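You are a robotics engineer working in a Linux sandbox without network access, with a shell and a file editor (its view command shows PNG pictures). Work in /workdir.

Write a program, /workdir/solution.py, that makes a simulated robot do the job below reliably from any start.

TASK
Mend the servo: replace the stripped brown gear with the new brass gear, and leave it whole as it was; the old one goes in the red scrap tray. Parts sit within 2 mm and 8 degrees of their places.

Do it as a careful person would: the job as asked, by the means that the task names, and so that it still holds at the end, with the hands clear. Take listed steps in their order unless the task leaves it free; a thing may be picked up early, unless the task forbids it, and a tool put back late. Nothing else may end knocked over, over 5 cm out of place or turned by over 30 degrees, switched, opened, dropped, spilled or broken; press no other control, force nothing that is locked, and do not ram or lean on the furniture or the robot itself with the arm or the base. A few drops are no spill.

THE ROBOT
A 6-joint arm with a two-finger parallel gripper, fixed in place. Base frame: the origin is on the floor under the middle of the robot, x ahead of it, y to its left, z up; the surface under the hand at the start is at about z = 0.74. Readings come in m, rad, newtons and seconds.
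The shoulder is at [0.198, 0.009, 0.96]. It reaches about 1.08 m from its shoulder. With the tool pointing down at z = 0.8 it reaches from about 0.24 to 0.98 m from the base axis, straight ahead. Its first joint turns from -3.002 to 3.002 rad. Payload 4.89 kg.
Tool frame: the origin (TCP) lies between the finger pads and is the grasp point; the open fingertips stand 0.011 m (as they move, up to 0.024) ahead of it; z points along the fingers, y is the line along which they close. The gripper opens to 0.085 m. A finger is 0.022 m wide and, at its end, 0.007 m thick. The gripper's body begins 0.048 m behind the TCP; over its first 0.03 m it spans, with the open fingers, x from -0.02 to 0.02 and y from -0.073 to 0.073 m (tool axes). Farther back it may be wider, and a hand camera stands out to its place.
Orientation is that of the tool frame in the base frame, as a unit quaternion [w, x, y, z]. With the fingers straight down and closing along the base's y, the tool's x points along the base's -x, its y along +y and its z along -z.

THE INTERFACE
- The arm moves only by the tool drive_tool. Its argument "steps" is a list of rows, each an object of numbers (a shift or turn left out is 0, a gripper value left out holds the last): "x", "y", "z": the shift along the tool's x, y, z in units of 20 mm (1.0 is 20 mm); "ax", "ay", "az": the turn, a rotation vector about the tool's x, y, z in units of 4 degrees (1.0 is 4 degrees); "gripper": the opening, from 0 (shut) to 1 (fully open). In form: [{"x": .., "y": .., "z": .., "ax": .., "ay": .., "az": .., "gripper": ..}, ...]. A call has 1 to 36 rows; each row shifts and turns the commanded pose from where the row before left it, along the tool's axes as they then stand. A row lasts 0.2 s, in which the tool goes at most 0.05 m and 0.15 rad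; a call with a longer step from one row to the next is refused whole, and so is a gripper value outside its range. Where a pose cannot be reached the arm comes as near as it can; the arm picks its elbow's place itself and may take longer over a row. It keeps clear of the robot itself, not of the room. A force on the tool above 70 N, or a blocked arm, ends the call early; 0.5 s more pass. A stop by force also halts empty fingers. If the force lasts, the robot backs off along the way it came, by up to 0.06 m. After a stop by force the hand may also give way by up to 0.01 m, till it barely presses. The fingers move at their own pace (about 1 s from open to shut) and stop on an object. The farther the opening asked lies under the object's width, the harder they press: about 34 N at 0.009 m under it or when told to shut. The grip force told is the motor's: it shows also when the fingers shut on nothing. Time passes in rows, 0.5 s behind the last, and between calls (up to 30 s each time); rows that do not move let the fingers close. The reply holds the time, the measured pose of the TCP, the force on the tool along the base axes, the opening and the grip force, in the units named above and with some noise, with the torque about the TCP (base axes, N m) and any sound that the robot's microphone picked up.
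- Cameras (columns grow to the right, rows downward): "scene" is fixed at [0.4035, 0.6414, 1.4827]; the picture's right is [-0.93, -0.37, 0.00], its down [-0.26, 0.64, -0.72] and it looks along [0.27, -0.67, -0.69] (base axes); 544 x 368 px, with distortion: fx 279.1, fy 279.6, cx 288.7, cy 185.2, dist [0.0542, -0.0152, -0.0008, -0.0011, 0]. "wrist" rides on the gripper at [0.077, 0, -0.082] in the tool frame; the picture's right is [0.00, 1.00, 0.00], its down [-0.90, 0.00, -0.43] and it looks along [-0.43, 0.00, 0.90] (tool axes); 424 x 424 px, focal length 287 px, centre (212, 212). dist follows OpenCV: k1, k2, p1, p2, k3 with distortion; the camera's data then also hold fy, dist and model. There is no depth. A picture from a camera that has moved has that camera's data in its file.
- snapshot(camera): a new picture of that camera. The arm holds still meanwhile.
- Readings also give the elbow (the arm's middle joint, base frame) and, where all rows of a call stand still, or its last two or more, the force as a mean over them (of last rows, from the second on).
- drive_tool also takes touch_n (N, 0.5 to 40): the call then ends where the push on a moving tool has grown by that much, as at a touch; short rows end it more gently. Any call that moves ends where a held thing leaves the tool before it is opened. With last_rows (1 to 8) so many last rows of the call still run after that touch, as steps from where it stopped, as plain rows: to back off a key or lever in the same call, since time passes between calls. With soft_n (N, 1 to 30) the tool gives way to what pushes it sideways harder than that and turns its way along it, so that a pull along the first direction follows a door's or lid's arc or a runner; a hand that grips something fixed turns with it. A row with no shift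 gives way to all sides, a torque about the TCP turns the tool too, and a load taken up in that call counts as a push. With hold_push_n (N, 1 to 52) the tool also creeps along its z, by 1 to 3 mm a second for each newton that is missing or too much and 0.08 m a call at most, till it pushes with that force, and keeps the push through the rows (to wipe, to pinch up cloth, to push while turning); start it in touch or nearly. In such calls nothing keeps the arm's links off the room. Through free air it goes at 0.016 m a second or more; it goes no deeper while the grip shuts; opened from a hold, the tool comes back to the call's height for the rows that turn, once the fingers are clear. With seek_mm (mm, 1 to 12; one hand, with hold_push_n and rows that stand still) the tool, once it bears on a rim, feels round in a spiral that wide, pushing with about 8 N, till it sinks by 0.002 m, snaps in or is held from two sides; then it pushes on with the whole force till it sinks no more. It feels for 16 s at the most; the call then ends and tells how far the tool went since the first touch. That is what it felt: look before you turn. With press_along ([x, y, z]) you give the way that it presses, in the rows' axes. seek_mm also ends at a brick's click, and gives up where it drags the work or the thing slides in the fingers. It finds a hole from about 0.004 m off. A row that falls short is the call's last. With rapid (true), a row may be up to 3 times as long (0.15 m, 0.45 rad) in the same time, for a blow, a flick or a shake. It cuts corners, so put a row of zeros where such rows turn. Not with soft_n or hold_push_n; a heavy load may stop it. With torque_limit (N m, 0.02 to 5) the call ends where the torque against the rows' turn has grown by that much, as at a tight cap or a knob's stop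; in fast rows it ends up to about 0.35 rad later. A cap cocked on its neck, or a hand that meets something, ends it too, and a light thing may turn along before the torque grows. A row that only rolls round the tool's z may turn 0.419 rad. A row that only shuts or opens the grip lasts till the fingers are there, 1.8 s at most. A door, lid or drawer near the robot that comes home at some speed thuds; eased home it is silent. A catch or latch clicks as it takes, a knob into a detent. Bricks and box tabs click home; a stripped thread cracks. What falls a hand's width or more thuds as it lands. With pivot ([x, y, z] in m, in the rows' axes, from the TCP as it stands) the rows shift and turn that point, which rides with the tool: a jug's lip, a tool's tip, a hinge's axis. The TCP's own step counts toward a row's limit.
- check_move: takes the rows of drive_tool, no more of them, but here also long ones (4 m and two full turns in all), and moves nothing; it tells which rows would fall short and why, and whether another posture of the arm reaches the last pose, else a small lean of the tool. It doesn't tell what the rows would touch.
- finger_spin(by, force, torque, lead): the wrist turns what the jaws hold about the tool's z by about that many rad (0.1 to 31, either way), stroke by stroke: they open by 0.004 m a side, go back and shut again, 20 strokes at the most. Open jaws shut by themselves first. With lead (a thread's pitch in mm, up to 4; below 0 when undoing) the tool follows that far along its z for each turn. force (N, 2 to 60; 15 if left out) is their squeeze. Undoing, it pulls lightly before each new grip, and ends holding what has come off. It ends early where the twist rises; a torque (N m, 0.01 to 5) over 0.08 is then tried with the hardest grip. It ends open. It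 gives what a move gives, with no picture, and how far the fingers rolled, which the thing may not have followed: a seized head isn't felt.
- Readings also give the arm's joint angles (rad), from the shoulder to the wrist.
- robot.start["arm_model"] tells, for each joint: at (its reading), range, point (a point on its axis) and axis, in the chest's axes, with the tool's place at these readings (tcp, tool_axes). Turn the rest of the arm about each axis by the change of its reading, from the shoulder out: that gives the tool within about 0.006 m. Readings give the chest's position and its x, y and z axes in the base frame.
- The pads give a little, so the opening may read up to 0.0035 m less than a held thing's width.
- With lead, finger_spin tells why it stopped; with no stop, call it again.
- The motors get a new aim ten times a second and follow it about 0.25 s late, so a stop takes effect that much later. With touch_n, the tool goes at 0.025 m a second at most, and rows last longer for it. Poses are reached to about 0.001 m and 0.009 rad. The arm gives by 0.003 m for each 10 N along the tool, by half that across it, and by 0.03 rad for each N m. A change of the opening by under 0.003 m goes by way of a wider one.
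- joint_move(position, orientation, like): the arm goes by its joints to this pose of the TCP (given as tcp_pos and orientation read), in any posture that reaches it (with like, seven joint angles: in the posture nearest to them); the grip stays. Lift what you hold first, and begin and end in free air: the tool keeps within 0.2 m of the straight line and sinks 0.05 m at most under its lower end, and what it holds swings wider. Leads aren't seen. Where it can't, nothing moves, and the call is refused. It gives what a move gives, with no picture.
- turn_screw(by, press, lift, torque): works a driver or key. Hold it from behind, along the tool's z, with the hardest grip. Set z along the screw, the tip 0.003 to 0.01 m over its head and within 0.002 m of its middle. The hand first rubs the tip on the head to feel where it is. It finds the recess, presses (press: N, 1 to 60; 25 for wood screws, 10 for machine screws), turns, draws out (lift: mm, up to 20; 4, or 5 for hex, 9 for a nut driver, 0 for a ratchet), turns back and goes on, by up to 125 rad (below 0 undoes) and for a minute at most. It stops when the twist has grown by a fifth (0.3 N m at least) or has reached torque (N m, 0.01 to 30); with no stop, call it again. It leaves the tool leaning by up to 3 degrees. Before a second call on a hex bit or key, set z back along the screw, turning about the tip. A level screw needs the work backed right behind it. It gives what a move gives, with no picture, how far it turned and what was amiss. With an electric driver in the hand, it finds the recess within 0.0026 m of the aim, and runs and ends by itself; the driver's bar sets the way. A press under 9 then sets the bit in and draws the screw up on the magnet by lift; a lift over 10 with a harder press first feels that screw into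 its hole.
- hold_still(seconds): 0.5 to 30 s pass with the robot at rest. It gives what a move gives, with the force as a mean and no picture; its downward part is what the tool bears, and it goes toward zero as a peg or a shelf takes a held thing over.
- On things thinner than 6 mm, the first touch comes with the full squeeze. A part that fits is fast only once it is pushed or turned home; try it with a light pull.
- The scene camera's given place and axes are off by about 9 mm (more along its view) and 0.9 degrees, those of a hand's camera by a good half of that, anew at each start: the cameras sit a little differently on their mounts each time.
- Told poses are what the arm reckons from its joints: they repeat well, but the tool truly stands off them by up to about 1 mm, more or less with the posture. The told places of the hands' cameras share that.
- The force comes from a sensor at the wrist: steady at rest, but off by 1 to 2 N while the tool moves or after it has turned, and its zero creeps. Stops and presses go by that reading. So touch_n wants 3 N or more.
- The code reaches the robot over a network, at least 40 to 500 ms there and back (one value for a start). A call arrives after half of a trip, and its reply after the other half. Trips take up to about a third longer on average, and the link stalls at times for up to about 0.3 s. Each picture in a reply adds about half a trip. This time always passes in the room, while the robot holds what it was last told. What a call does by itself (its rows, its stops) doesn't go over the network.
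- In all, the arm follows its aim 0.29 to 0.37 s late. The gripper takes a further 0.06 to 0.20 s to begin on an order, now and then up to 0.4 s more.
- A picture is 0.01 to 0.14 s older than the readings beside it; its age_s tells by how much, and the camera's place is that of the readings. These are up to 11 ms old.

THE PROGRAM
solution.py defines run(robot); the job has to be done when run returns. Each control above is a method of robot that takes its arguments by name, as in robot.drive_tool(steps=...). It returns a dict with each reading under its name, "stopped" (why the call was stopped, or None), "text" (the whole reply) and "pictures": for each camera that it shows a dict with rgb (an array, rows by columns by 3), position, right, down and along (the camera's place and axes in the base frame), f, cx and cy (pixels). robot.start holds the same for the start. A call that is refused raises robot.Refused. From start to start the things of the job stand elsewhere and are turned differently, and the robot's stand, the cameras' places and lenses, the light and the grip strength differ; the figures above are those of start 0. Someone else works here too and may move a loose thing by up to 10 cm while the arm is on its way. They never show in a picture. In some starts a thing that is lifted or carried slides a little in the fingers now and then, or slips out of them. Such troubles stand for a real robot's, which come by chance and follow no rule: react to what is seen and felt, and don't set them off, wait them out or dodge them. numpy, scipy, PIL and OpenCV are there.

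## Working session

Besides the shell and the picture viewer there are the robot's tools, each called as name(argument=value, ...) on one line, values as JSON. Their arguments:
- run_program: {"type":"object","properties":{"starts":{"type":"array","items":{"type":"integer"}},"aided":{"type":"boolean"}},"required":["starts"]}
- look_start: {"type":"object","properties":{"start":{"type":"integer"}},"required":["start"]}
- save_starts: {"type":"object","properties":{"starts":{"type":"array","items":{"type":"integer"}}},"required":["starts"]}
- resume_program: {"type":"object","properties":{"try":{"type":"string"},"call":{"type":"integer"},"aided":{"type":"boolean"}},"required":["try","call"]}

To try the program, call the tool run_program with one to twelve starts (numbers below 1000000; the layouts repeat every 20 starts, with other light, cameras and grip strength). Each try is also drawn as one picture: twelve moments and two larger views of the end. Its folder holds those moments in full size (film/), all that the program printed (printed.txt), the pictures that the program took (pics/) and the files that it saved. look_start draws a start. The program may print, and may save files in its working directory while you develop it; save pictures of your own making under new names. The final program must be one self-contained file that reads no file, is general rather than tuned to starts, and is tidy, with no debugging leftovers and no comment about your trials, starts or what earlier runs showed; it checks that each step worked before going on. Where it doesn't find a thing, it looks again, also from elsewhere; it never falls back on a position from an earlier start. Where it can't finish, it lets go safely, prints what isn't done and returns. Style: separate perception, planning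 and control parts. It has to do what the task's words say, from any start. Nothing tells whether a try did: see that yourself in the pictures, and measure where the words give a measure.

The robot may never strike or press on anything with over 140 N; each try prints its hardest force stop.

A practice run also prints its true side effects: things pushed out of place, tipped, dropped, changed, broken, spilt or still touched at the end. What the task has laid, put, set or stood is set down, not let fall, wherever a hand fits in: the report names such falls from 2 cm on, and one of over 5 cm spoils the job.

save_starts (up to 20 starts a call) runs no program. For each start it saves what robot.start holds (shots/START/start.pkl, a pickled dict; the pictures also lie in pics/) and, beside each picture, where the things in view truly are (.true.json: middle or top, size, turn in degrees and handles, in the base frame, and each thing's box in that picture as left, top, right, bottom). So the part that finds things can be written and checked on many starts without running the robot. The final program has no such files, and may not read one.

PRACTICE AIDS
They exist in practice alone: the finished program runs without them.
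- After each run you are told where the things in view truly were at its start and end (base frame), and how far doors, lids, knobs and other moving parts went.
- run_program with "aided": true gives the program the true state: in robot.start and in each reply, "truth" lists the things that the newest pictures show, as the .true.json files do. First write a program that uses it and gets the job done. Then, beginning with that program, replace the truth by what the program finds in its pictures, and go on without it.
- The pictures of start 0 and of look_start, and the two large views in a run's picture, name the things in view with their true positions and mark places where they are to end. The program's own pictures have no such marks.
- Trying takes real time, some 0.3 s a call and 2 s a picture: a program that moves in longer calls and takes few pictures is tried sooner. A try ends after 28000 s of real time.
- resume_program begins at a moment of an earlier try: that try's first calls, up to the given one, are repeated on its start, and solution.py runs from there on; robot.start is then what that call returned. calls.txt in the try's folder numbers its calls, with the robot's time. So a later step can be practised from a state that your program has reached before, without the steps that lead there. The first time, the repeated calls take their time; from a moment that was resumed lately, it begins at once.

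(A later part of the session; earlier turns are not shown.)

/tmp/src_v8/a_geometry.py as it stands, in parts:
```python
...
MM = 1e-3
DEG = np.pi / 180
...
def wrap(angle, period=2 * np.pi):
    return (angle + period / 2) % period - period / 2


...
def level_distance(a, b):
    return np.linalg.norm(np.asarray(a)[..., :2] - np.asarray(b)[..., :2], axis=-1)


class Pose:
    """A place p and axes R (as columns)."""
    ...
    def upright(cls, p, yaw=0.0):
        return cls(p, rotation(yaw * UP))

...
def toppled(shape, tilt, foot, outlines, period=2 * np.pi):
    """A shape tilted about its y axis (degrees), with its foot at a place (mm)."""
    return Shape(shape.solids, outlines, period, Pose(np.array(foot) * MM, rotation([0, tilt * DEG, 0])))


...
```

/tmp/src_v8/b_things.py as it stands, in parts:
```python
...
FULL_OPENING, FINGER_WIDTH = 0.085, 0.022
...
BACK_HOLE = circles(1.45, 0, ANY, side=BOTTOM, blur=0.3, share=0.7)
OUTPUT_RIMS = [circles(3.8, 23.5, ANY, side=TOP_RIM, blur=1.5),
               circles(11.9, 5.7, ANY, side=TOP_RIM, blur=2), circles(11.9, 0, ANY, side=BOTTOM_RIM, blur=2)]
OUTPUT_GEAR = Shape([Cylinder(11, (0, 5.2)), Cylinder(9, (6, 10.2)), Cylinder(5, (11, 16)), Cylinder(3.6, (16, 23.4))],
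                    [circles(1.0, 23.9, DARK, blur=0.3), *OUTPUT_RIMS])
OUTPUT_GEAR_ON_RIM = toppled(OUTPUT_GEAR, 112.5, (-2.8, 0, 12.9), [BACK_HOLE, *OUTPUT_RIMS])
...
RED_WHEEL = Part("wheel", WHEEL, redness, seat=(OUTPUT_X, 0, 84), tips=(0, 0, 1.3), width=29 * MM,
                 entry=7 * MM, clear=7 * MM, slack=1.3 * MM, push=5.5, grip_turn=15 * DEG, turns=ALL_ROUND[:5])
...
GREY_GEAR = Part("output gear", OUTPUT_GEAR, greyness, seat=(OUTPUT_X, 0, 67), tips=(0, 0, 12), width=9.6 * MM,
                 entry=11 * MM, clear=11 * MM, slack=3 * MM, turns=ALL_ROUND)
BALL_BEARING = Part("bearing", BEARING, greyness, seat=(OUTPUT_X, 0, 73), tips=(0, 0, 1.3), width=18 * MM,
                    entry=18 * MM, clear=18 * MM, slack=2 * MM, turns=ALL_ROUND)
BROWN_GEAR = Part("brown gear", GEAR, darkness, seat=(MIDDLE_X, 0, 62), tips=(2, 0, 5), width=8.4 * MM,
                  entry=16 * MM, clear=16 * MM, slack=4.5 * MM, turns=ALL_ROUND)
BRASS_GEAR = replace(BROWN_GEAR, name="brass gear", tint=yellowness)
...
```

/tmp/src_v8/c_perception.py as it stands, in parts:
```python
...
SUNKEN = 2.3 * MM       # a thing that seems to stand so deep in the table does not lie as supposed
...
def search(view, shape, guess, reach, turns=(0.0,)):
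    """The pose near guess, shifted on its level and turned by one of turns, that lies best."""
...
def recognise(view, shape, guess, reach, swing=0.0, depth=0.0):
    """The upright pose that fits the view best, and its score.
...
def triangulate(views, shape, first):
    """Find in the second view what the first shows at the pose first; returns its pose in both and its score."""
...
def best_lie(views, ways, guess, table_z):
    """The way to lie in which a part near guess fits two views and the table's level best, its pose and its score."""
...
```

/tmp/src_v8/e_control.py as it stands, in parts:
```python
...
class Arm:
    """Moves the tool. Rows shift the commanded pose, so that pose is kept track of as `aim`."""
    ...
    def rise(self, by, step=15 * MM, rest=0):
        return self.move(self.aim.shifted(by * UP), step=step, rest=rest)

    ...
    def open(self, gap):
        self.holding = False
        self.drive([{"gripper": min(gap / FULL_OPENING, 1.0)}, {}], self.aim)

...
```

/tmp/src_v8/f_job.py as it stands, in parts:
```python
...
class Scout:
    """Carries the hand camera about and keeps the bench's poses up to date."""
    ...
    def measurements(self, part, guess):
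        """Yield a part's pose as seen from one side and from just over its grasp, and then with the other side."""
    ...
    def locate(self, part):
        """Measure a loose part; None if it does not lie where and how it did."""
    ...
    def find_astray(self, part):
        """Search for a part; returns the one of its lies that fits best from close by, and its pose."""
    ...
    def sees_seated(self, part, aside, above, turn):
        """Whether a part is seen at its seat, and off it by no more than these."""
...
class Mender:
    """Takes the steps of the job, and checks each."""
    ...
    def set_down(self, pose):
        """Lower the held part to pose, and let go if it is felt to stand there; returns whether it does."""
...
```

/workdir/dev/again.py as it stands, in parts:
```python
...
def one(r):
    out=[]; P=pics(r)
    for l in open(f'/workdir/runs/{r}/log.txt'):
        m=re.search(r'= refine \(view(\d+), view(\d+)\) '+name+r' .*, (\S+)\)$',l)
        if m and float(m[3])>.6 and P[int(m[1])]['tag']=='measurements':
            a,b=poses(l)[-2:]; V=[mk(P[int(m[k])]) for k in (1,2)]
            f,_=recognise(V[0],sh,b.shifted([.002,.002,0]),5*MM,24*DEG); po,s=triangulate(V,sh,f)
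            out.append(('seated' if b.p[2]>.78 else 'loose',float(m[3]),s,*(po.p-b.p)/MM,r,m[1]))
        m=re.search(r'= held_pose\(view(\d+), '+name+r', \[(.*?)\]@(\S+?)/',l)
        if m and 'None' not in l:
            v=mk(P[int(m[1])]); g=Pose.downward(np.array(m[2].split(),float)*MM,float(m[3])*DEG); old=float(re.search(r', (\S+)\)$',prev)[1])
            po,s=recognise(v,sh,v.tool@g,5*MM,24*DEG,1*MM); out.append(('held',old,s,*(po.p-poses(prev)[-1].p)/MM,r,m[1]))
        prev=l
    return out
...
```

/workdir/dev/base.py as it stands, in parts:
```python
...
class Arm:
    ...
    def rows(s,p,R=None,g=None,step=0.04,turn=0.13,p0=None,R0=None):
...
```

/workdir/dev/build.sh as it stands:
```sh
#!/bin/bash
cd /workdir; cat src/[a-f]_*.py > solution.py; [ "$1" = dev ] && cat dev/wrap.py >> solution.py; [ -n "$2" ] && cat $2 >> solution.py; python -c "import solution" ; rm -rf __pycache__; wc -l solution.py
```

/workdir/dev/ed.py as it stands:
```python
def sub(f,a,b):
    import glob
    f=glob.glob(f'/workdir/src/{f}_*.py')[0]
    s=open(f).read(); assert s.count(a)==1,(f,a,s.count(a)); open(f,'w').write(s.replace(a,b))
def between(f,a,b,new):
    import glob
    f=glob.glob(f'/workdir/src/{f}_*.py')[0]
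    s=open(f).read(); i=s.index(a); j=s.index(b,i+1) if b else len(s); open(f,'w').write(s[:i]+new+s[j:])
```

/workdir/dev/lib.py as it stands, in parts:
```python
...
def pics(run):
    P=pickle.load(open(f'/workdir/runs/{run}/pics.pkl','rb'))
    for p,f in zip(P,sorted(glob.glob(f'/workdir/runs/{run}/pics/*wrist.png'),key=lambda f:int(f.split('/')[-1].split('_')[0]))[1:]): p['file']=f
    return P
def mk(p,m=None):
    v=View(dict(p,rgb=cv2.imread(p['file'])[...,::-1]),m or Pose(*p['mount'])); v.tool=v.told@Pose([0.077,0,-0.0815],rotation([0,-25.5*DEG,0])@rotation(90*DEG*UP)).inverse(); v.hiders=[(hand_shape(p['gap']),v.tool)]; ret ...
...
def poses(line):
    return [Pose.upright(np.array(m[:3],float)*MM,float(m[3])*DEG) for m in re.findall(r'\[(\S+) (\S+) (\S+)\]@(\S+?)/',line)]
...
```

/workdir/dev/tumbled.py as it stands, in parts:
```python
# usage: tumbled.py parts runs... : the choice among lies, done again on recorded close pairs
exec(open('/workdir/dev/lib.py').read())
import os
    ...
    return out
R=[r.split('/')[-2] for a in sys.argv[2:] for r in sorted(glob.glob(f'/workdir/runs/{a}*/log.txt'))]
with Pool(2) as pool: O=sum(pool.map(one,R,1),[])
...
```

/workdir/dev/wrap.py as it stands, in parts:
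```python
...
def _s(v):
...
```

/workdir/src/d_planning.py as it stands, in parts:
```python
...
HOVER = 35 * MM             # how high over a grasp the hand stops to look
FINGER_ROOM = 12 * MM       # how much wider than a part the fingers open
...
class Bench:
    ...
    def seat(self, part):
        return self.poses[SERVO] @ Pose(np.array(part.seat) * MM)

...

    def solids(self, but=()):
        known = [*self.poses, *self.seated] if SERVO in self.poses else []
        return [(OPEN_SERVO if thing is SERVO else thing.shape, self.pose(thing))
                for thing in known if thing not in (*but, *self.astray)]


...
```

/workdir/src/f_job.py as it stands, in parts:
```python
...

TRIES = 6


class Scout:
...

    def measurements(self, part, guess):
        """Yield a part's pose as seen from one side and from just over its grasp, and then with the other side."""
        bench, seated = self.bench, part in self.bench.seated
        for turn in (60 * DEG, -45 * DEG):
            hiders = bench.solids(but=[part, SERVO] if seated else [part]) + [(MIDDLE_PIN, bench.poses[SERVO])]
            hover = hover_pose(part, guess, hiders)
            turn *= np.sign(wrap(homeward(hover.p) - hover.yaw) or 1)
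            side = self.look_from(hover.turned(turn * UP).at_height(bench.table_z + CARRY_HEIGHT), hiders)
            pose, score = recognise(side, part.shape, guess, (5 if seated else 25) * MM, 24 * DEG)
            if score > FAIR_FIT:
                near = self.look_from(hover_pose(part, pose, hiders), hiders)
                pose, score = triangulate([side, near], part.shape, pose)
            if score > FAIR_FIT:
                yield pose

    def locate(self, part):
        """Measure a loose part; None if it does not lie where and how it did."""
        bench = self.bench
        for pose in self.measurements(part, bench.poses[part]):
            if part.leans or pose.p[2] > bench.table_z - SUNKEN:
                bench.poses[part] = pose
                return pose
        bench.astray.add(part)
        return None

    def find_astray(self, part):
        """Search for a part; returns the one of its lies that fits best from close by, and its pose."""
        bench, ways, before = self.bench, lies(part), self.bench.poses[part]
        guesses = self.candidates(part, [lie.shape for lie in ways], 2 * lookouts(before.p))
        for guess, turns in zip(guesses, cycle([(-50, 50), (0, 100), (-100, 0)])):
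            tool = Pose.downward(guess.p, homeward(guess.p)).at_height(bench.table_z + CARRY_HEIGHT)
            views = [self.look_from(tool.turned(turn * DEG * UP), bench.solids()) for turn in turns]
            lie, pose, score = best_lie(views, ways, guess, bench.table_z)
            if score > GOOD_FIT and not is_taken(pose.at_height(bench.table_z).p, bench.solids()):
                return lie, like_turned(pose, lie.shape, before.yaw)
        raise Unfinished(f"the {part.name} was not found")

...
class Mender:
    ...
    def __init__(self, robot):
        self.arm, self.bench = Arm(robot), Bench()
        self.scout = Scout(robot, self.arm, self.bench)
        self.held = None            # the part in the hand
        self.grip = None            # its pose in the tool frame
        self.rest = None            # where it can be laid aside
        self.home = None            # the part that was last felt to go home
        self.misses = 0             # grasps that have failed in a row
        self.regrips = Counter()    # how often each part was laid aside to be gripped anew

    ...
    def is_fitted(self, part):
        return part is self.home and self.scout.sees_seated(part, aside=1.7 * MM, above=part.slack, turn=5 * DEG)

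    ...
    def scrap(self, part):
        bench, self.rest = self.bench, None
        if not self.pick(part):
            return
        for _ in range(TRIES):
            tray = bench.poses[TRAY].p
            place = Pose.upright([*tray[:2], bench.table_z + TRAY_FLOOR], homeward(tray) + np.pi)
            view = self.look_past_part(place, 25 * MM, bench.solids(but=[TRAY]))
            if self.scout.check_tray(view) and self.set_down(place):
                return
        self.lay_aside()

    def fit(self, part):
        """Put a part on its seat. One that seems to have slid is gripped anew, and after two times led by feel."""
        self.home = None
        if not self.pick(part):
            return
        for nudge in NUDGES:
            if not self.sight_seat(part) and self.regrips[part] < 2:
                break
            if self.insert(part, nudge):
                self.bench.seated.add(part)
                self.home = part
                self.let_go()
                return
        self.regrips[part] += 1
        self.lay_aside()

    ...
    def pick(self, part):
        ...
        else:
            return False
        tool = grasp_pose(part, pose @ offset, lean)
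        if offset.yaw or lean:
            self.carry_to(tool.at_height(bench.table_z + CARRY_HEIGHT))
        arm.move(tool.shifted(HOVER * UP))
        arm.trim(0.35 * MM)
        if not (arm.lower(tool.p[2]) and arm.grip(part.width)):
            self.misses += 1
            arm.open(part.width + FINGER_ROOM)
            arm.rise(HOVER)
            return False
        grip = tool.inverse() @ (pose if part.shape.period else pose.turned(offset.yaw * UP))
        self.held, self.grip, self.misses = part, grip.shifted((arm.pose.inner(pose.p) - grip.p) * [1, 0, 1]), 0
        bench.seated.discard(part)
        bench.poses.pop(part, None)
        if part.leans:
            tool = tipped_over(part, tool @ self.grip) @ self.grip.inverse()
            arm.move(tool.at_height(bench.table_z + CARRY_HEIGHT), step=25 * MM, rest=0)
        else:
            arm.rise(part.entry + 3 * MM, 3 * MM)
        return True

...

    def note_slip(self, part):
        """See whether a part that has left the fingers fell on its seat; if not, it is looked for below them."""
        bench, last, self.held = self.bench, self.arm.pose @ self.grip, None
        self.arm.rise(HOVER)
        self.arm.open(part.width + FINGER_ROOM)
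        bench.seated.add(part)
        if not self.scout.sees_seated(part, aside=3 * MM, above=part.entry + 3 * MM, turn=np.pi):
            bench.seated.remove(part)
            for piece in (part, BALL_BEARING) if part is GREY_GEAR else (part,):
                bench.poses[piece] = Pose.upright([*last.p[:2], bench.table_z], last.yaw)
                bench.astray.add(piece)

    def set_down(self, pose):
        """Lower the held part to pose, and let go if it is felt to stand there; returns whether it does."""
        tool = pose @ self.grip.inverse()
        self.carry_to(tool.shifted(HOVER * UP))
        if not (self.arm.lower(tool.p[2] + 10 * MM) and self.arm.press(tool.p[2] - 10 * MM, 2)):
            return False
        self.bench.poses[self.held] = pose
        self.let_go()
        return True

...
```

```bash
cd /workdir && cat > /tmp/c7.py <<'E'
exec(open('/workdir/dev/lib.py').read())
SH={t:toppled(OUTPUT_GEAR, t, (-2.8, 0, 12.7), [BACK_HOLE, *OUTPUT_RIMS]) for t in (101,112.5)}
for r in [r.split('/')[-2] for a in ('085','087','088') for r in sorted(glob.glob(f'/workdir/runs/{a}*/log.txt'))]:
    P=pics(r); L=open(f'/workdir/runs/{r}/log.txt').read().split('\n')
    for i,l in enumerate(L):
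        if '= find_astray(output' in l: found=poses(l)[-1]; fi=int([x for x in L[:i] if x.strip().startswith('pic ')][-1].split()[1])
        m=re.search(r'= refine \(view(\d+), view(\d+)\) OUTPUT_GEAR_ON_RIM ',l)
        if m and P[int(m[1])]['tag']=='measurements':
            p=P[int(m[1])]; V=[mk(P[int(m[k])]) for k in (1,2)]; z=p['table_z']
            t=[t for t in p['truth'] if 'output' in t['name']][0]; out=f"{r} {m[1]} tilt {t['tilt']} yaw {wrap((t['yaw'])*DEG,np.pi/2)/DEG:.0f}"
            F=[mk(P[fi-1]),mk(P[fi])]
            for k,s in SH.items():
                _,g,s0=best_lie(F,[replace(GREY_GEAR,shape=s)],found,z)
                f,s1=recognise(V[0],s,g,25*MM,24*DEG); po,sc=triangulate(V,s,f)
                out+=f" | {k}: {s0:.2f} z{(g.p[2]-z)/MM:.1f} @{wrap(g.yaw,np.pi/2)/DEG:.0f} -> {sc:.2f} z{(po.p[2]-z)/MM:.1f} @{wrap(po.yaw,np.pi/2)/DEG:.0f}"
            print(out)
E
python /tmp/c7.py
```

```text
085_start11 48 tilt 107 yaw -6 | 101: 0.81 z-4.1 @35 -> 0.69 z-3.1 @35 | 112.5: 0.77 z-3.8 @35 -> 0.77 z-0.6 @34
085_start11 50 tilt 107 yaw -6 | 101: 0.81 z-4.1 @35 -> 0.66 z-1.8 @36 | 112.5: 0.77 z-3.8 @35 -> 0.77 z-0.3 @35
085_start11 58 tilt 113 yaw 30 | 101: 0.79 z-3.8 @-4 -> 0.58 z-3.8 @-5 | 112.5: 0.83 z-2.5 @-12 -> 0.79 z-0.9 @-10
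085_start17 54 tilt 113 yaw -19 | 101: 0.74 z-4.8 @30 -> 0.63 z-3.3 @30 | 112.5: 0.91 z-1.9 @31 -> 0.84 z-1.0 @31
085_start17 67 tilt 113 yaw 32 | 101: 0.72 z-3.0 @-5 -> 0.58 z-3.7 @-2 | 112.5: 0.86 z-0.2 @-7 -> 0.80 z-0.8 @-7
085_start3 52 tilt 113 yaw 24 | 101: 0.79 z-4.2 @-23 -> 0.56 z-2.5 @-22 | 112.5: 0.70 z1.1 @-16 -> 0.89 z0.0 @-15
085_start3 59 tilt 113 yaw 30 | 101: 0.80 z-5.0 @-4 -> 0.52 z-3.0 @-5 | 112.5: 0.80 z-2.8 @-10 -> 0.77 z0.2 @-10
085_start4 48 tilt 111 yaw -38 | 101: 0.64 z1.1 @-6 -> 0.63 z-0.1 @-9 | 112.5: 0.87 z0.7 @10 -> 0.84 z-0.0 @9
085_start4 55 tilt 102 yaw 22 | 101: 0.88 z-1.5 @-35 -> 0.86 z-1.7 @-36 | 112.5: 0.77 z3.2 @-34 -> 0.76 z-4.1 @-37
085_start4 57 tilt 102 yaw 22 | 101: 0.88 z-1.5 @-35 -> 0.87 z-1.3 @-36 | 112.5: 0.77 z3.2 @-34 -> 0.69 z-6.2 @-28
085_start4 65 tilt 102 yaw 22 | 101: 0.88 z-0.8 @-35 -> 0.87 z-1.8 @-36 | 112.5: 0.78 z3.7 @-36 -> 0.76 z-3.9 @-28
085_start4 67 tilt 102 yaw 22 | 101: 0.88 z-0.8 @-35 -> 0.85 z-0.7 @-36 | 112.5: 0.78 z3.7 @-36 -> 0.72 z-1.2 @-33
085_start4 74 tilt 102 yaw 22 | 101: 0.90 z-1.2 @-36 -> 0.88 z-2.0 @-36 | 112.5: 0.76 z3.6 @-36 -> 0.75 z-3.9 @-41
085_start4 76 tilt 102 yaw 22 | 101: 0.90 z-1.2 @-36 -> 0.87 z-1.3 @-35 | 112.5: 0.76 z3.6 @-36 -> 0.71 z-2.0 @-31
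085_start5 48 tilt 113 yaw -39 | 101: 0.83 z-5.0 @4 -> 0.70 z-4.4 @1 | 112.5: 0.90 z-1.4 @0 -> 0.80 z0.1 @-0
085_start5 56 tilt 113 yaw -45 | 101: 0.81 z-4.5 @1 -> 0.58 z-3.8 @-7 | 112.5: 0.87 z-2.5 @-6 -> 0.81 z0.3 @-6
085_start8 55 tilt 113 yaw 1 | 101: 0.65 z-1.6 @39 -> 0.55 z-0.8 @42 | 112.5: 0.82 z1.5 @39 -> 0.84 z-1.2 @40
085_start8 63 tilt 113 yaw -42 | 101: 0.81 z-3.9 @7 -> 0.64 z-4.1 @3 | 112.5: 0.68 z1.0 @-2 -> 0.84 z-0.6 @-2
087_start16 64 tilt 113 yaw -32 | 101: 0.78 z-4.5 @6 -> 0.65 z-3.1 @8 | 112.5: 0.82 z-2.3 @7 -> 0.77 z0.6 @8
087_start16 72 tilt 113 yaw 33 | 101: 0.76 z-4.8 @-9 -> 0.56 z-0.4 @-25 | 112.5: 0.88 z-2.5 @-16 -> 0.83 z-0.4 @-16
087_start19 50 tilt 112 yaw -44 | 101: 0.79 z-4.8 @41 -> 0.54 z-2.0 @-37 | 112.5: 0.79 z-3.2 @44 -> 0.81 z-0.7 @44
087_start19 57 tilt 101 yaw -42 | 101: 0.69 z0.5 @42 -> 0.85 z-2.0 @-44 | 112.5: 0.78 z1.2 @44 -> 0.62 z-4.1 @-34
087_start20 48 tilt 113 yaw 3 | 101: 0.69 z-2.1 @-24 -> 0.39 z7.5 @-42 | 112.5: 0.86 z-1.6 @-37 -> 0.83 z-0.5 @-37
087_start20 56 tilt 113 yaw 5 | 101: 0.78 z-5.0 @-28 -> 0.50 z-2.8 @-30 | 112.5: 0.86 z-3.3 @-35 -> 0.81 z0.1 @-37
087_start23 37 tilt 112 yaw -44 | 101: 0.67 z-2.3 @44 -> 0.62 z0.6 @35 | 112.5: 0.90 z-0.7 @-45 -> 0.78 z-3.2 @-42
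087_start23 62 tilt 112 yaw -44 | 101: 0.77 z-4.7 @-44 -> 0.49 z-2.8 @25 | 112.5: 0.90 z-0.8 @-43 -> 0.87 z-1.7 @-42
087_start23 70 tilt 112 yaw 34 | 101: 0.82 z-6.1 @40 -> 0.53 z-3.0 @39 | 112.5: 0.84 z-3.3 @33 -> 0.82 z-0.1 @33
088_start30 37 tilt 112 yaw -40 | 101: 0.58 z3.6 @-18 -> 0.60 z0.9 @-43 | 112.5: 0.74 z1.2 @-37 -> 0.87 z-0.6 @-40
088_start30 44 tilt 101 yaw -42 | 101: 0.71 z-0.3 @-41 -> 0.86 z-2.3 @45 | 112.5: 0.70 z1.1 @-44 -> 0.60 z-8.6 @-32
088_start30 51 tilt 101 yaw -42 | 101: 0.56 z3.0 @10 -> 0.39 z19.2 @45 | 112.5: 0.68 z2.4 @-20 -> 0.60 z2.8 @-26
088_start30 58 tilt 101 yaw -42 | 101: 0.68 z-0.5 @-41 -> 0.87 z-2.0 @-43 | 112.5: 0.72 z0.5 @-44 -> 0.60 z-9.2 @-31
088_start30 66 tilt 101 yaw -42 | 101: 0.61 z1.0 @-44 -> 0.86 z-2.7 @-43 | 112.5: 0.71 z1.2 @-45 -> 0.63 z-9.5 @-31
088_start30 73 tilt 101 yaw -42 | 101: 0.80 z-1.3 @-44 -> 0.87 z-2.3 @-44 | 112.5: 0.72 z0.6 @-44 -> 0.63 z-9.5 @-31
088_start30 81 tilt 101 yaw -42 | 101: 0.78 z-1.0 @-41 -> 0.83 z-1.6 @-43 | 112.5: 0.70 z0.3 @-43 -> 0.64 z-9.2 @-38
088_start30 89 tilt 101 yaw -42 | 101: 0.84 z-1.5 @-42 -> 0.86 z-2.7 @-43 | 112.5: 0.71 z0.1 @-45 -> 0.62 z-9.6 @-29
088_start30 100 tilt 101 yaw -42 | 101: 0.69 z-5.3 @-42 -> 0.87 z-1.8 @-43 | 112.5: 0.58 z-2.1 @25 -> 0.53 z-1.7 @-19
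```

```bash
cd /workdir && cat > /tmp/e9.py <<'E'
exec(open('/workdir/dev/ed.py').read())
sub('f','TRIES = 6\n','TRIES = 6\nMOST_MISSES = 3     # grasps that may fail in a row before the part is taken to be absent or out of reach\n')
between('f','    def locate(self, part):','    def find_astray','''    def locate(self, part):
        """Measure a loose part; None if it does not lie where and how it did.

        A tumbled part's tilt is known only roughly: if that spoils the measurement, it keeps the pose it was found in.
        """
        bench = self.bench
        for pose in self.measurements(part, bench.poses[part]):
            if pose.p[2] > bench.table_z - SUNKEN:
                bench.poses[part] = pose
                return pose
            if part.leans:
                return bench.poses[part]
        bench.astray.add(part)
        return None

''')
sub('f','        self.home = None            # the part that was last felt to go home\n','        self.placed = set()         # parts that were felt to reach their final places\n')
sub('f','''        bench = self.bench
        if part in bench.seated:
            return False
        view = self.scout.overlook''','''        """A gear that has fallen into the tray is to be set down anew, unless the fingers cannot get at it."""
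        bench = self.bench
        if part not in self.placed and self.misses < MOST_MISSES:
            return False
        view = self.scout.overlook''')
sub('f','return part is self.home and self','return part in self.placed and self')
sub('f','''self.set_down(place):
                return''','''self.set_down(place):
                self.placed.add(part)
                return''')
sub('f','''        self.home = None
        if not self.pick''','''        if not self.pick''')
sub('f','self.home = part','self.placed.add(part)')
sub('f','''            self.misses += 1
            arm.open(part.width + FINGER_ROOM)
            arm.rise(HOVER)
            return False''','''            self.note_miss(part)
            return False''')
sub('f','''        bench.seated.discard(part)
        bench.poses.pop(part, None)
''','''        self.placed.discard(part)
        bench.seated.discard(part)
        bench.poses.pop(part, None)
''')
between('f','    def note_slip(self, part):','    def set_down','''    def note_miss(self, part):
        """Draw back from a failed grasp. A part that is missed on its seat time and again is looked for around it."""
        self.misses += 1
        self.arm.open(part.width + FINGER_ROOM)
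        self.arm.rise(HOVER)
        if part in self.bench.seated and self.misses >= MOST_MISSES:
            self.bench.lose(part, self.bench.seat(part))
            self.misses = 0

    def note_slip(self, part):
        """See whether a part that has left the fingers fell on its seat; if not, it is looked for below them."""
        print(f"The {part.name} slipped from the fingers.")
        last, self.held = self.arm.pose @ self.grip, None
        self.arm.rise(HOVER)
        self.arm.open(part.width + FINGER_ROOM)
        self.bench.seated.add(part)
        if not self.scout.sees_seated(part, aside=3 * MM, above=part.entry + 3 * MM, turn=np.pi):
            self.bench.lose(part, last)

''')
sub('d','''    def solids(self, but=()):''','''    def lose(self, part, last):
        """Take a part to have fallen on the table from its last pose. The output gear may shed its bearing."""
        self.seated.discard(part)
        for piece in (part, BALL_BEARING) if part is GREY_GEAR else (part,):
            self.poses[piece] = Pose.upright([*last.p[:2], self.table_z], last.yaw)
            self.astray.add(piece)

    def solids(self, but=()):''')
E
python /tmp/e9.py; cat > /tmp/x_slip.py <<'E'

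# whole job; two parts are let go at a random moment of a lift or a carry
_rng=np.random.default_rng()
def _tr(part): return [t for t in _T.values() if part.name.split()[0] in t['name']][0]
_plan=[(GREY_GEAR,bool(_rng.integers(2))),[(BROWN_GEAR,True),(BROWN_GEAR,True),(BRASS_GEAR,False),(RED_WHEEL,False)][_rng.integers(4)]]
_pick=Mender.pick; _armed=[None,0]
def _pick2(m,part):
    key=(part,part in m.bench.seated); r=_pick(m,part)
    if r and key in _plan: _plan.remove(key); _armed[:]=part,_rng.random()<.4
    return r
Mender.pick=_pick2
_drive=Arm.drive
def _drive2(arm,rows,goal,**o):
    part,lift=_armed
    if part and arm.holding and not o and (lift or level_distance(goal.p,arm.aim.p)>.05):
        _armed[0]=None; rows=list(rows)
        n=len(rows) if lift else max(i for i,r in enumerate(rows) if np.hypot(r.get('x',0),r.get('y',0))>.1)
        k=int(_rng.integers(0,max(1,n-1))); rows[k]=dict(rows[k],gripper=(part.width+7*MM)/FULL_OPENING)
        arm.holding=False; _drive(arm,rows[:n+1]+[{}]*2,goal); arm.aim=arm.pose; arm.rise(.02); arm.open(0); arm.holding=True
        t=_tr(part); _notes.append(f"DROP{'^' if lift else ''} {part.name[:5]} {t['tilt']} z{t['centre'][2]}")
        return _drive(arm,[{}],arm.aim)
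    return _drive(arm,rows,goal,**o)
Arm.drive=_drive2
_ff=Scout.find_astray
def _ff2(s,p):
    r=_ff(s,p); t=_tr(p); _notes.append(f"{_s(r[0].shape)[-4:]}={t['tilt']}"); return r
Scout.find_astray=_ff2
_STEPS=(); _WATCH=('pick','insert','lower','press','set_down')
def print(*a,_p=print,**k):
    if 'slipped from' not in str(a[0]): _p(*[str(x)[:60] if 'Stopped' in str(x) else x for x in a],**k)
E
dev/build.sh dev /tmp/x_slip.py; awk 'length>120' src/*.py
```

```text
1593 solution.py
```

run_program(starts=[24,27,36,37,38,39,40,41,42,43,25,30], aided=true)

```text
start 24: the program ran to its end; ended at 626 s after 346 calls; force stops 0; side effects: none; picture: runs/089_start24/film.png
truly, at the start (base frame, m): servo in its vice middle [0.407, 0.586, 0.779], turned -19.0 degrees; new brass gear middle [0.637, 0.499, 0.75], turned 0.0 degrees; black gear cover middle [0.407, 0.586, 0.808], turned -19.0 degrees; red servo wheel middle [0.392, 0.591, 0.829], turned -19.0 degrees; scrap tray top [0.205, 0.572, 0.744], turned 13.0 degrees; red scrap tray middle [0.205, 0.572, 0.755], turned 13.0 degrees
truly, at the end (base frame, m): servo in its vice middle [0.407, 0.586, 0.779], turned -19.0 degrees; black gear cover middle [0.407, 0.586, 0.808], turned -19.0 degrees; red servo wheel middle [0.392, 0.591, 0.829], turned -19.0 degrees; stripped brown gear middle [0.205, 0.573, 0.75], turned 70.0 degrees; scrap tray top [0.205, 0.572, 0.744], turned 13.0 degrees; red scrap tray middle [0.205, 0.572, 0.755], turned 13.0 degrees; servo leaflet middle [0.426, 0.8, 0.873], turned 2.0 degrees
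The servo is mended and the brown gear is in the scrap tray.
TRUTH ok; 74 pics cpu 20; DROP^ outpu 0 z0.819; DROP^ brass 0 z0.75; GEAR=0

start 27: the program ran to its end; ended at 1034 s after 520 calls; force stops 0; side effects: none; picture: runs/089_start27/film.png
truly, at the start (base frame, m): servo in its vice middle [0.338, 0.6, 0.779], turned -25.0 degrees; new brass gear middle [0.543, 0.601, 0.75], turned -113.0 degrees; black gear cover middle [0.338, 0.6, 0.808], turned -25.0 degrees; red servo wheel middle [0.323, 0.607, 0.829], turned -25.0 degrees; scrap tray top [0.186, 0.618, 0.744], turned 0.0 degrees; teal junior t-shirt middle [-0.199, 0.566, 0.778], its own corners (two of the hem, then the upper outer ends) [[-0.176, 0.559, 0.773], [-0.197, 0.592, 0.746], [-0.223, 0.507, 0.745], [-0.259, 0.662, 0.745]], the middle of its top edge [-0.268, 0.581, 0.746], 17% lying open; white laundry tub middle [-0.21, 0.56, 0.775], turned 90.0 degrees
truly, at the end (base frame, m): servo in its vice middle [0.337, 0.6, 0.779], turned -25.0 degrees; black gear cover middle [0.337, 0.6, 0.808], turned -25.0 degrees; red servo wheel middle [0.323, 0.607, 0.829], turned -25.0 degrees; stripped brown gear middle [0.186, 0.617, 0.75], turned 73.0 degrees; scrap tray top [0.186, 0.618, 0.744], turned 0.0 degrees; red scrap tray middle [0.186, 0.618, 0.755], turned 0.0 degrees; servo leaflet middle [0.424, 0.802, 0.873], turned 1.0 degrees
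The servo is mended and the brown gear is in the scrap tray.
TRUTH ok; 151 pics cpu 96; DROP outpu 0 z0.752; GEAR=0; DROP wheel 0 z0.745; HEEL=0

start 36: the program ran to its end; ended at 907 s after 479 calls; force stops 0; side effects: none; picture: runs/089_start36/film.png
truly, at the start (base frame, m): servo in its vice middle [0.289, 0.577, 0.779], turned 1.0 degrees; new brass gear middle [0.369, 0.482, 0.746], turned -108.0 degrees; black gear cover middle [0.289, 0.577, 0.808], turned 1.0 degrees; red servo wheel middle [0.273, 0.577, 0.829], turned 1.0 degrees; scrap tray top [0.11, 0.599, 0.744], turned -35.0 degrees; red scrap tray middle [0.11, 0.599, 0.755], turned -35.0 degrees; servo leaflet middle [0.313, 0.817, 0.873], turned 1.0 degrees
truly, at the end (base frame, m): servo in its vice middle [0.288, 0.577, 0.779], turned 1.0 degrees; black gear cover middle [0.288, 0.577, 0.808], turned 1.0 degrees; red servo wheel middle [0.272, 0.577, 0.829], turned 2.0 degrees; stripped brown gear middle [0.11, 0.599, 0.75], turned 80.0 degrees; scrap tray top [0.11, 0.599, 0.744], turned -35.0 degrees; red scrap tray middle [0.11, 0.599, 0.755], turned -35.0 degrees; servo leaflet middle [0.313, 0.817, 0.873], turned 1.0 degrees
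The servo is mended and the brown gear is in the scrap tray.
TRUTH ok; 114 pics cpu 54; DROP outpu 103 z0.749; _RIM=103; _RIM=114; GEAR=0; stopped in row 7: the held thing left the tool; GEAR=0; pick(brass gear); GEAR=0; DROP^ wheel 0 z0.745; HEEL=0

start 37: the program ran to its end; ended at 688 s after 350 calls; force stops 0; side effects: none; picture: runs/089_start37/film.png
truly, at the start (base frame, m): servo in its vice middle [0.274, 0.509, 0.779], turned 10.0 degrees; new brass gear middle [0.511, 0.406, 0.746], turned -44.0 degrees; grey output gear middle [0.258, 0.506, 0.819], turned 10.0 degrees; black gear cover middle [0.274, 0.509, 0.808], turned 10.0 degrees; red servo wheel middle [0.258, 0.506, 0.829], turned 10.0 degrees; scrap tray top [0.125, 0.629, 0.744], turned 0.0 degrees; red scrap tray middle [0.125, 0.629, 0.755], turned 0.0 degrees
truly, at the end (base frame, m): servo in its vice middle [0.273, 0.509, 0.779], turned 10.0 degrees; grey output gear middle [0.258, 0.506, 0.819], turned 10.0 degrees; black gear cover middle [0.273, 0.509, 0.808], turned 10.0 degrees; red servo wheel middle [0.257, 0.506, 0.829], turned 10.0 degrees; stripped brown gear middle [0.124, 0.629, 0.75], turned -6.0 degrees; scrap tray top [0.125, 0.63, 0.744], turned 0.0 degrees; red scrap tray middle [0.125, 0.63, 0.755], turned 0.0 degrees; servo leaflet middle [0.303, 0.808, 0.873], turned 0.0 degrees
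The servo is mended and the brown gear is in the scrap tray.
TRUTH ok; 74 pics cpu 19; DROP^ outpu 0 z0.819; DROP brown 0 z0.746; UNSCRAPPED; GEAR=0; UNSCRAPPED

start 38: the program ran to its end; ended at 828 s after 395 calls; force stops 0; side effects: none; picture: runs/089_start38/film.png
truly, at the start (base frame, m): servo in its vice middle [0.632, -0.257, 0.779], turned -134.0 degrees; new brass gear middle [0.605, -0.517, 0.75], turned -150.0 degrees; black gear cover middle [0.632, -0.257, 0.808], turned -134.0 degrees; red servo wheel middle [0.643, -0.246, 0.829], turned -134.0 degrees; scrap tray top [0.664, -0.046, 0.744], turned -98.0 degrees; red scrap tray middle [0.664, -0.046, 0.755], turned -98.0 degrees
truly, at the end (base frame, m): servo in its vice middle [0.632, -0.257, 0.779], turned -134.0 degrees; black gear cover middle [0.632, -0.257, 0.808], turned -134.0 degrees; red servo wheel middle [0.643, -0.246, 0.829], turned -134.0 degrees; stripped brown gear middle [0.665, -0.046, 0.75], turned -99.0 degrees; scrap tray top [0.665, -0.044, 0.744], turned -97.0 degrees; red scrap tray middle [0.665, -0.044, 0.755], turned -97.0 degrees; servo leaflet middle [0.914, -0.193, 0.873], turned -91.0 degrees
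The servo is mended and the brown gear is in the scrap tray.
TRUTH ok; 91 pics cpu 33; DROP brown 0 z0.746; UNSCRAPPED; GEAR=0; UNSCRAPPED; pick(brass gear); GEAR=0; DROP^ outpu 0 z0.752; GEAR=0

start 39: the program ran to its end; ended at 702 s after 370 calls; force stops 0; side effects: servo bearing on the floor; picture: runs/089_start39/film.png
truly, at the start (base frame, m): servo in its vice middle [0.552, -0.39, 0.779], turned -44.0 degrees; new brass gear middle [0.443, -0.648, 0.746], turned -70.0 degrees; black gear cover middle [0.552, -0.39, 0.808], turned -44.0 degrees; red servo wheel middle [0.541, -0.379, 0.829], turned -44.0 degrees; scrap tray top [0.621, -0.211, 0.744], turned -66.0 degrees; red scrap tray middle [0.621, -0.211, 0.755], turned -66.0 degrees; teal junior t-shirt middle [0.616, 0.15, 0.778], its own corners (two of the hem, then the upper outer ends) [[0.609, 0.126, 0.773], [0.641, 0.148, 0.746], [0.557, 0.173, 0.745], [0.712, 0.21, 0.745]], the middle of its top edge [0.631, 0.219, 0.746], 17% lying open; white laundry tub middle [0.61, 0.16, 0.775], turned 0.0 degrees
truly, at the end (base frame, m): servo in its vice middle [0.552, -0.39, 0.779], turned -44.0 degrees; grey output gear middle [0.541, -0.379, 0.819], turned -92.0 degrees; black gear cover middle [0.448, -0.45, 0.754], turned -43.0 degrees; red servo wheel middle [0.478, -0.31, 0.745], turned -43.0 degrees; stripped brown gear middle [0.622, -0.211, 0.75], turned -19.0 degrees; scrap tray top [0.621, -0.211, 0.744], turned -66.0 degrees; servo leaflet middle [0.865, -0.455, 0.873], turned -92.0 degrees; red scrap tray middle [0.621, -0.211, 0.755], turned -66.0 degrees
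Stopped: the bearing was not found. Not done: see that the b
TRUTH ['wheel[-92.8 6.1 -84.0]@1/0', 'cover[-33.1 -115.4 -54.0]@1/0', 'bearing[-445.9 -368.2 -813.0]@65/180']; 114 pics cpu 45; DROP outpu 0 z0.752; GEAR=0; DROP brass 0 z0.746; GEAR=0

start 40: the program ran to its end; ended at 1010 s after 554 calls; force stops 0; side effects: none; picture: runs/089_start40/film.png
truly, at the start (base frame, m): servo in its vice middle [0.589, -0.279, 0.779], turned -44.0 degrees; new brass gear middle [0.622, -0.472, 0.75], turned 102.0 degrees; black gear cover middle [0.589, -0.279, 0.808], turned -44.0 degrees; red servo wheel middle [0.578, -0.268, 0.829], turned -44.0 degrees; scrap tray top [0.631, -0.096, 0.744], turned -72.0 degrees; teal junior t-shirt middle [0.616, 0.299, 0.778], its own corners (two of the hem, then the upper outer ends) [[0.609, 0.276, 0.773], [0.642, 0.297, 0.746], [0.557, 0.323, 0.745], [0.712, 0.36, 0.745]], the middle of its top edge [0.631, 0.369, 0.746], 17% lying open; white laundry tub middle [0.61, 0.31, 0.775], turned 0.0 degrees; red scrap tray middle [0.631, -0.096, 0.755], turned -72.0 degrees
truly, at the end (base frame, m): servo in its vice middle [0.589, -0.279, 0.779], turned -44.0 degrees; grey output gear middle [0.578, -0.268, 0.819], turned -173.0 degrees; black gear cover middle [0.589, -0.279, 0.808], turned -44.0 degrees; red servo wheel middle [0.578, -0.268, 0.829], turned -45.0 degrees; stripped brown gear middle [0.632, -0.097, 0.75], turned -9.0 degrees; scrap tray top [0.631, -0.096, 0.744], turned -72.0 degrees; red scrap tray middle [0.631, -0.096, 0.755], turned -72.0 degrees; servo leaflet middle [0.865, -0.295, 0.873], turned -88.0 degrees
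The servo is mended and the brown gear is in the scrap tray.
TRUTH ok; 125 pics cpu 55; DROP outpu 102 z0.749; GEAR=102; DROP brass 0 z0.75; GEAR=0; pick(output gear); lower(); pick(output gear); lower(); pick(output gear); pick(output gear); pick(output gear); pick(output gear); _RIM=113; _RIM=107; GEAR=0

start 41: the program ran to its end; ended at 784 s after 427 calls; force stops 0; side effects: none; picture: runs/089_start41/film.png
truly, at the start (base frame, m): servo in its vice middle [0.647, -0.359, 0.779], turned -122.0 degrees; new brass gear middle [0.587, -0.605, 0.75], turned -132.0 degrees; black gear cover middle [0.647, -0.359, 0.808], turned -122.0 degrees; red servo wheel middle [0.656, -0.346, 0.829], turned -122.0 degrees; scrap tray top [0.607, -0.182, 0.744], turned -76.0 degrees; teal junior t-shirt middle [0.616, 0.2, 0.778], its own corners (two of the hem, then the upper outer ends) [[0.609, 0.176, 0.773], [0.641, 0.198, 0.746], [0.557, 0.223, 0.745], [0.712, 0.26, 0.745]], the middle of its top edge [0.631, 0.269, 0.746], 17% lying open; white laundry tub middle [0.61, 0.21, 0.775], turned 0.0 degrees; red scrap tray middle [0.607, -0.182, 0.755], turned -76.0 degrees
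truly, at the end (base frame, m): servo in its vice middle [0.647, -0.359, 0.779], turned -122.0 degrees; black gear cover middle [0.647, -0.359, 0.808], turned -122.0 degrees; red servo wheel middle [0.656, -0.346, 0.829], turned -123.0 degrees; stripped brown gear middle [0.608, -0.183, 0.75], turned -109.0 degrees; scrap tray top [0.607, -0.182, 0.744], turned -76.0 degrees; red scrap tray middle [0.607, -0.182, 0.755], turned -76.0 degrees; servo leaflet middle [0.853, -0.336, 0.873], turned -92.0 degrees
The servo is mended and the brown gear is in the scrap tray.
TRUTH ok; 89 pics cpu 35; DROP^ outpu 0 z0.819; DROP brown 130 z0.747; UNSCRAPPED; _RIM=130; _RIM=130; GEAR=0; UNSCRAPPED

start 42: the program ran to its end; ended at 1119 s after 583 calls; force stops 0; side effects: none; picture: runs/089_start42/film.png
truly, at the start (base frame, m): servo in its vice middle [0.679, -0.308, 0.779], turned -61.0 degrees; new brass gear middle [0.583, -0.208, 0.746], turned -81.0 degrees; black gear cover middle [0.679, -0.308, 0.808], turned -61.0 degrees; red servo wheel middle [0.671, -0.294, 0.829], turned -61.0 degrees; scrap tray top [0.609, -0.042, 0.744], turned -77.0 degrees; red scrap tray middle [0.609, -0.042, 0.755], turned -77.0 degrees; servo leaflet middle [0.865, -0.26, 0.873], turned -90.0 degrees
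truly, at the end (base frame, m): servo in its vice middle [0.679, -0.308, 0.779], turned -61.0 degrees; black gear cover middle [0.679, -0.308, 0.808], turned -61.0 degrees; red servo wheel middle [0.671, -0.294, 0.829], turned -61.0 degrees; stripped brown gear middle [0.61, -0.042, 0.75], turned -3.0 degrees; scrap tray top [0.609, -0.042, 0.744], turned -77.0 degrees; red scrap tray middle [0.609, -0.042, 0.755], turned -77.0 degrees; servo leaflet middle [0.865, -0.26, 0.873], turned -90.0 degrees
The servo is mended and the brown gear is in the scrap tray.
TRUTH ok; 168 pics cpu 122; DROP outpu 100 z0.75; _RIM=100; _RIM=113; _RIM=113; GEAR=0; DROP^ brown 0 z0.808

start 43: the program ran to its end; ended at 790 s after 388 calls; force stops 0; side effects: none; picture: runs/089_start43/film.png
truly, at the start (base frame, m): servo in its vice middle [0.271, 0.493, 0.779], turned -44.0 degrees; new brass gear middle [0.316, 0.612, 0.746], turned -106.0 degrees; grey output gear middle [0.259, 0.505, 0.819], turned -44.0 degrees; black gear cover middle [0.271, 0.493, 0.808], turned -44.0 degrees; red servo wheel middle [0.259, 0.505, 0.829], turned -44.0 degrees; scrap tray top [0.122, 0.592, 0.744], turned 0.0 degrees; white servo tray middle [0.54, 0.554, 0.749], turned 3.0 degrees; red scrap tray middle [0.122, 0.592, 0.755], turned 0.0 degrees; servo leaflet middle [0.312, 0.804, 0.873], turned 4.0 degrees
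truly, at the end (base frame, m): servo in its vice middle [0.27, 0.493, 0.779], turned -44.0 degrees; grey output gear middle [0.259, 0.504, 0.819], turned -41.0 degrees; black gear cover middle [0.27, 0.493, 0.808], turned -44.0 degrees; red servo wheel middle [0.259, 0.504, 0.829], turned -44.0 degrees; stripped brown gear middle [0.122, 0.592, 0.75], turned 26.0 degrees; scrap tray top [0.122, 0.593, 0.744], turned 0.0 degrees; red scrap tray middle [0.122, 0.593, 0.755], turned 0.0 degrees; servo leaflet middle [0.312, 0.804, 0.873], turned 4.0 degrees
The servo is mended and the brown gear is in the scrap tray.
TRUTH ok; 85 pics cpu 30; DROP brown 0 z0.75; UNSCRAPPED; GEAR=0; UNSCRAPPED; DROP outpu 0 z0.752; GEAR=0

start 25: the program ran to its end; ended at 886 s after 495 calls; force stops 0; side effects: none; picture: runs/089_start25/film.png
truly, at the start (base frame, m): servo in its vice middle [0.578, -0.268, 0.779], turned -78.0 degrees; new brass gear middle [0.673, -0.438, 0.746], turned 174.0 degrees; black gear cover middle [0.578, -0.268, 0.808], turned -78.0 degrees; red servo wheel middle [0.575, -0.252, 0.829], turned -78.0 degrees; scrap tray top [0.712, -0.238, 0.744], turned 175.0 degrees; red scrap tray middle [0.712, -0.238, 0.755], turned 175.0 degrees; white servo tray middle [0.679, -0.591, 0.749], turned -92.0 degrees
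truly, at the end (base frame, m): servo in its vice middle [0.578, -0.268, 0.779], turned -78.0 degrees; grey output gear middle [0.575, -0.252, 0.819], turned 156.0 degrees; black gear cover middle [0.578, -0.268, 0.808], turned -78.0 degrees; red servo wheel middle [0.575, -0.252, 0.829], turned -78.0 degrees; stripped brown gear middle [0.711, -0.238, 0.75], turned -27.0 degrees; scrap tray top [0.712, -0.238, 0.744], turned 175.0 degrees; red scrap tray middle [0.712, -0.238, 0.755], turned 175.0 degrees; servo leaflet middle [0.914, -0.332, 0.873], turned -89.0 degrees
The servo is mended and the brown gear is in the scrap tray.
TRUTH ok; 110 pics cpu 49; DROP brown 0 z0.75; UNSCRAPPED; GEAR=0; UNSCRAPPED; DROP outpu 113 z0.748; UNFIT output gear; pick(output gear); UNFIT output gear; pick(output gear); UNFIT output gear; pick(output gear); _RIM=113; _RIM=113; GEAR=0; pick(wheel); HEEL=0

start 30: the program ran to its end; ended at 699 s after 378 calls; force stops 0; side effects: none; picture: runs/089_start30/film.png
truly, at the start (base frame, m): servo in its vice middle [0.372, 0.566, 0.779], turned -41.0 degrees; new brass gear middle [0.533, 0.416, 0.746], turned -163.0 degrees; black gear cover middle [0.372, 0.566, 0.808], turned -41.0 degrees; red servo wheel middle [0.36, 0.576, 0.829], turned -41.0 degrees; scrap tray top [0.152, 0.566, 0.744], turned 16.0 degrees; red scrap tray middle [0.152, 0.566, 0.755], turned 16.0 degrees
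truly, at the end (base frame, m): servo in its vice middle [0.372, 0.566, 0.779], turned -41.0 degrees; black gear cover middle [0.372, 0.566, 0.808], turned -41.0 degrees; red servo wheel middle [0.36, 0.576, 0.829], turned -42.0 degrees; stripped brown gear middle [0.151, 0.567, 0.75], turned 75.0 degrees; scrap tray top [0.152, 0.566, 0.744], turned 16.0 degrees; red scrap tray middle [0.152, 0.566, 0.755], turned 16.0 degrees; servo leaflet middle [0.315, 0.819, 0.873], turned 1.0 degrees
The servo is mended and the brown gear is in the scrap tray.
TRUTH ok; 77 pics cpu 21; DROP^ outpu 0 z0.819; DROP brass 0 z0.746; GEAR=0
```

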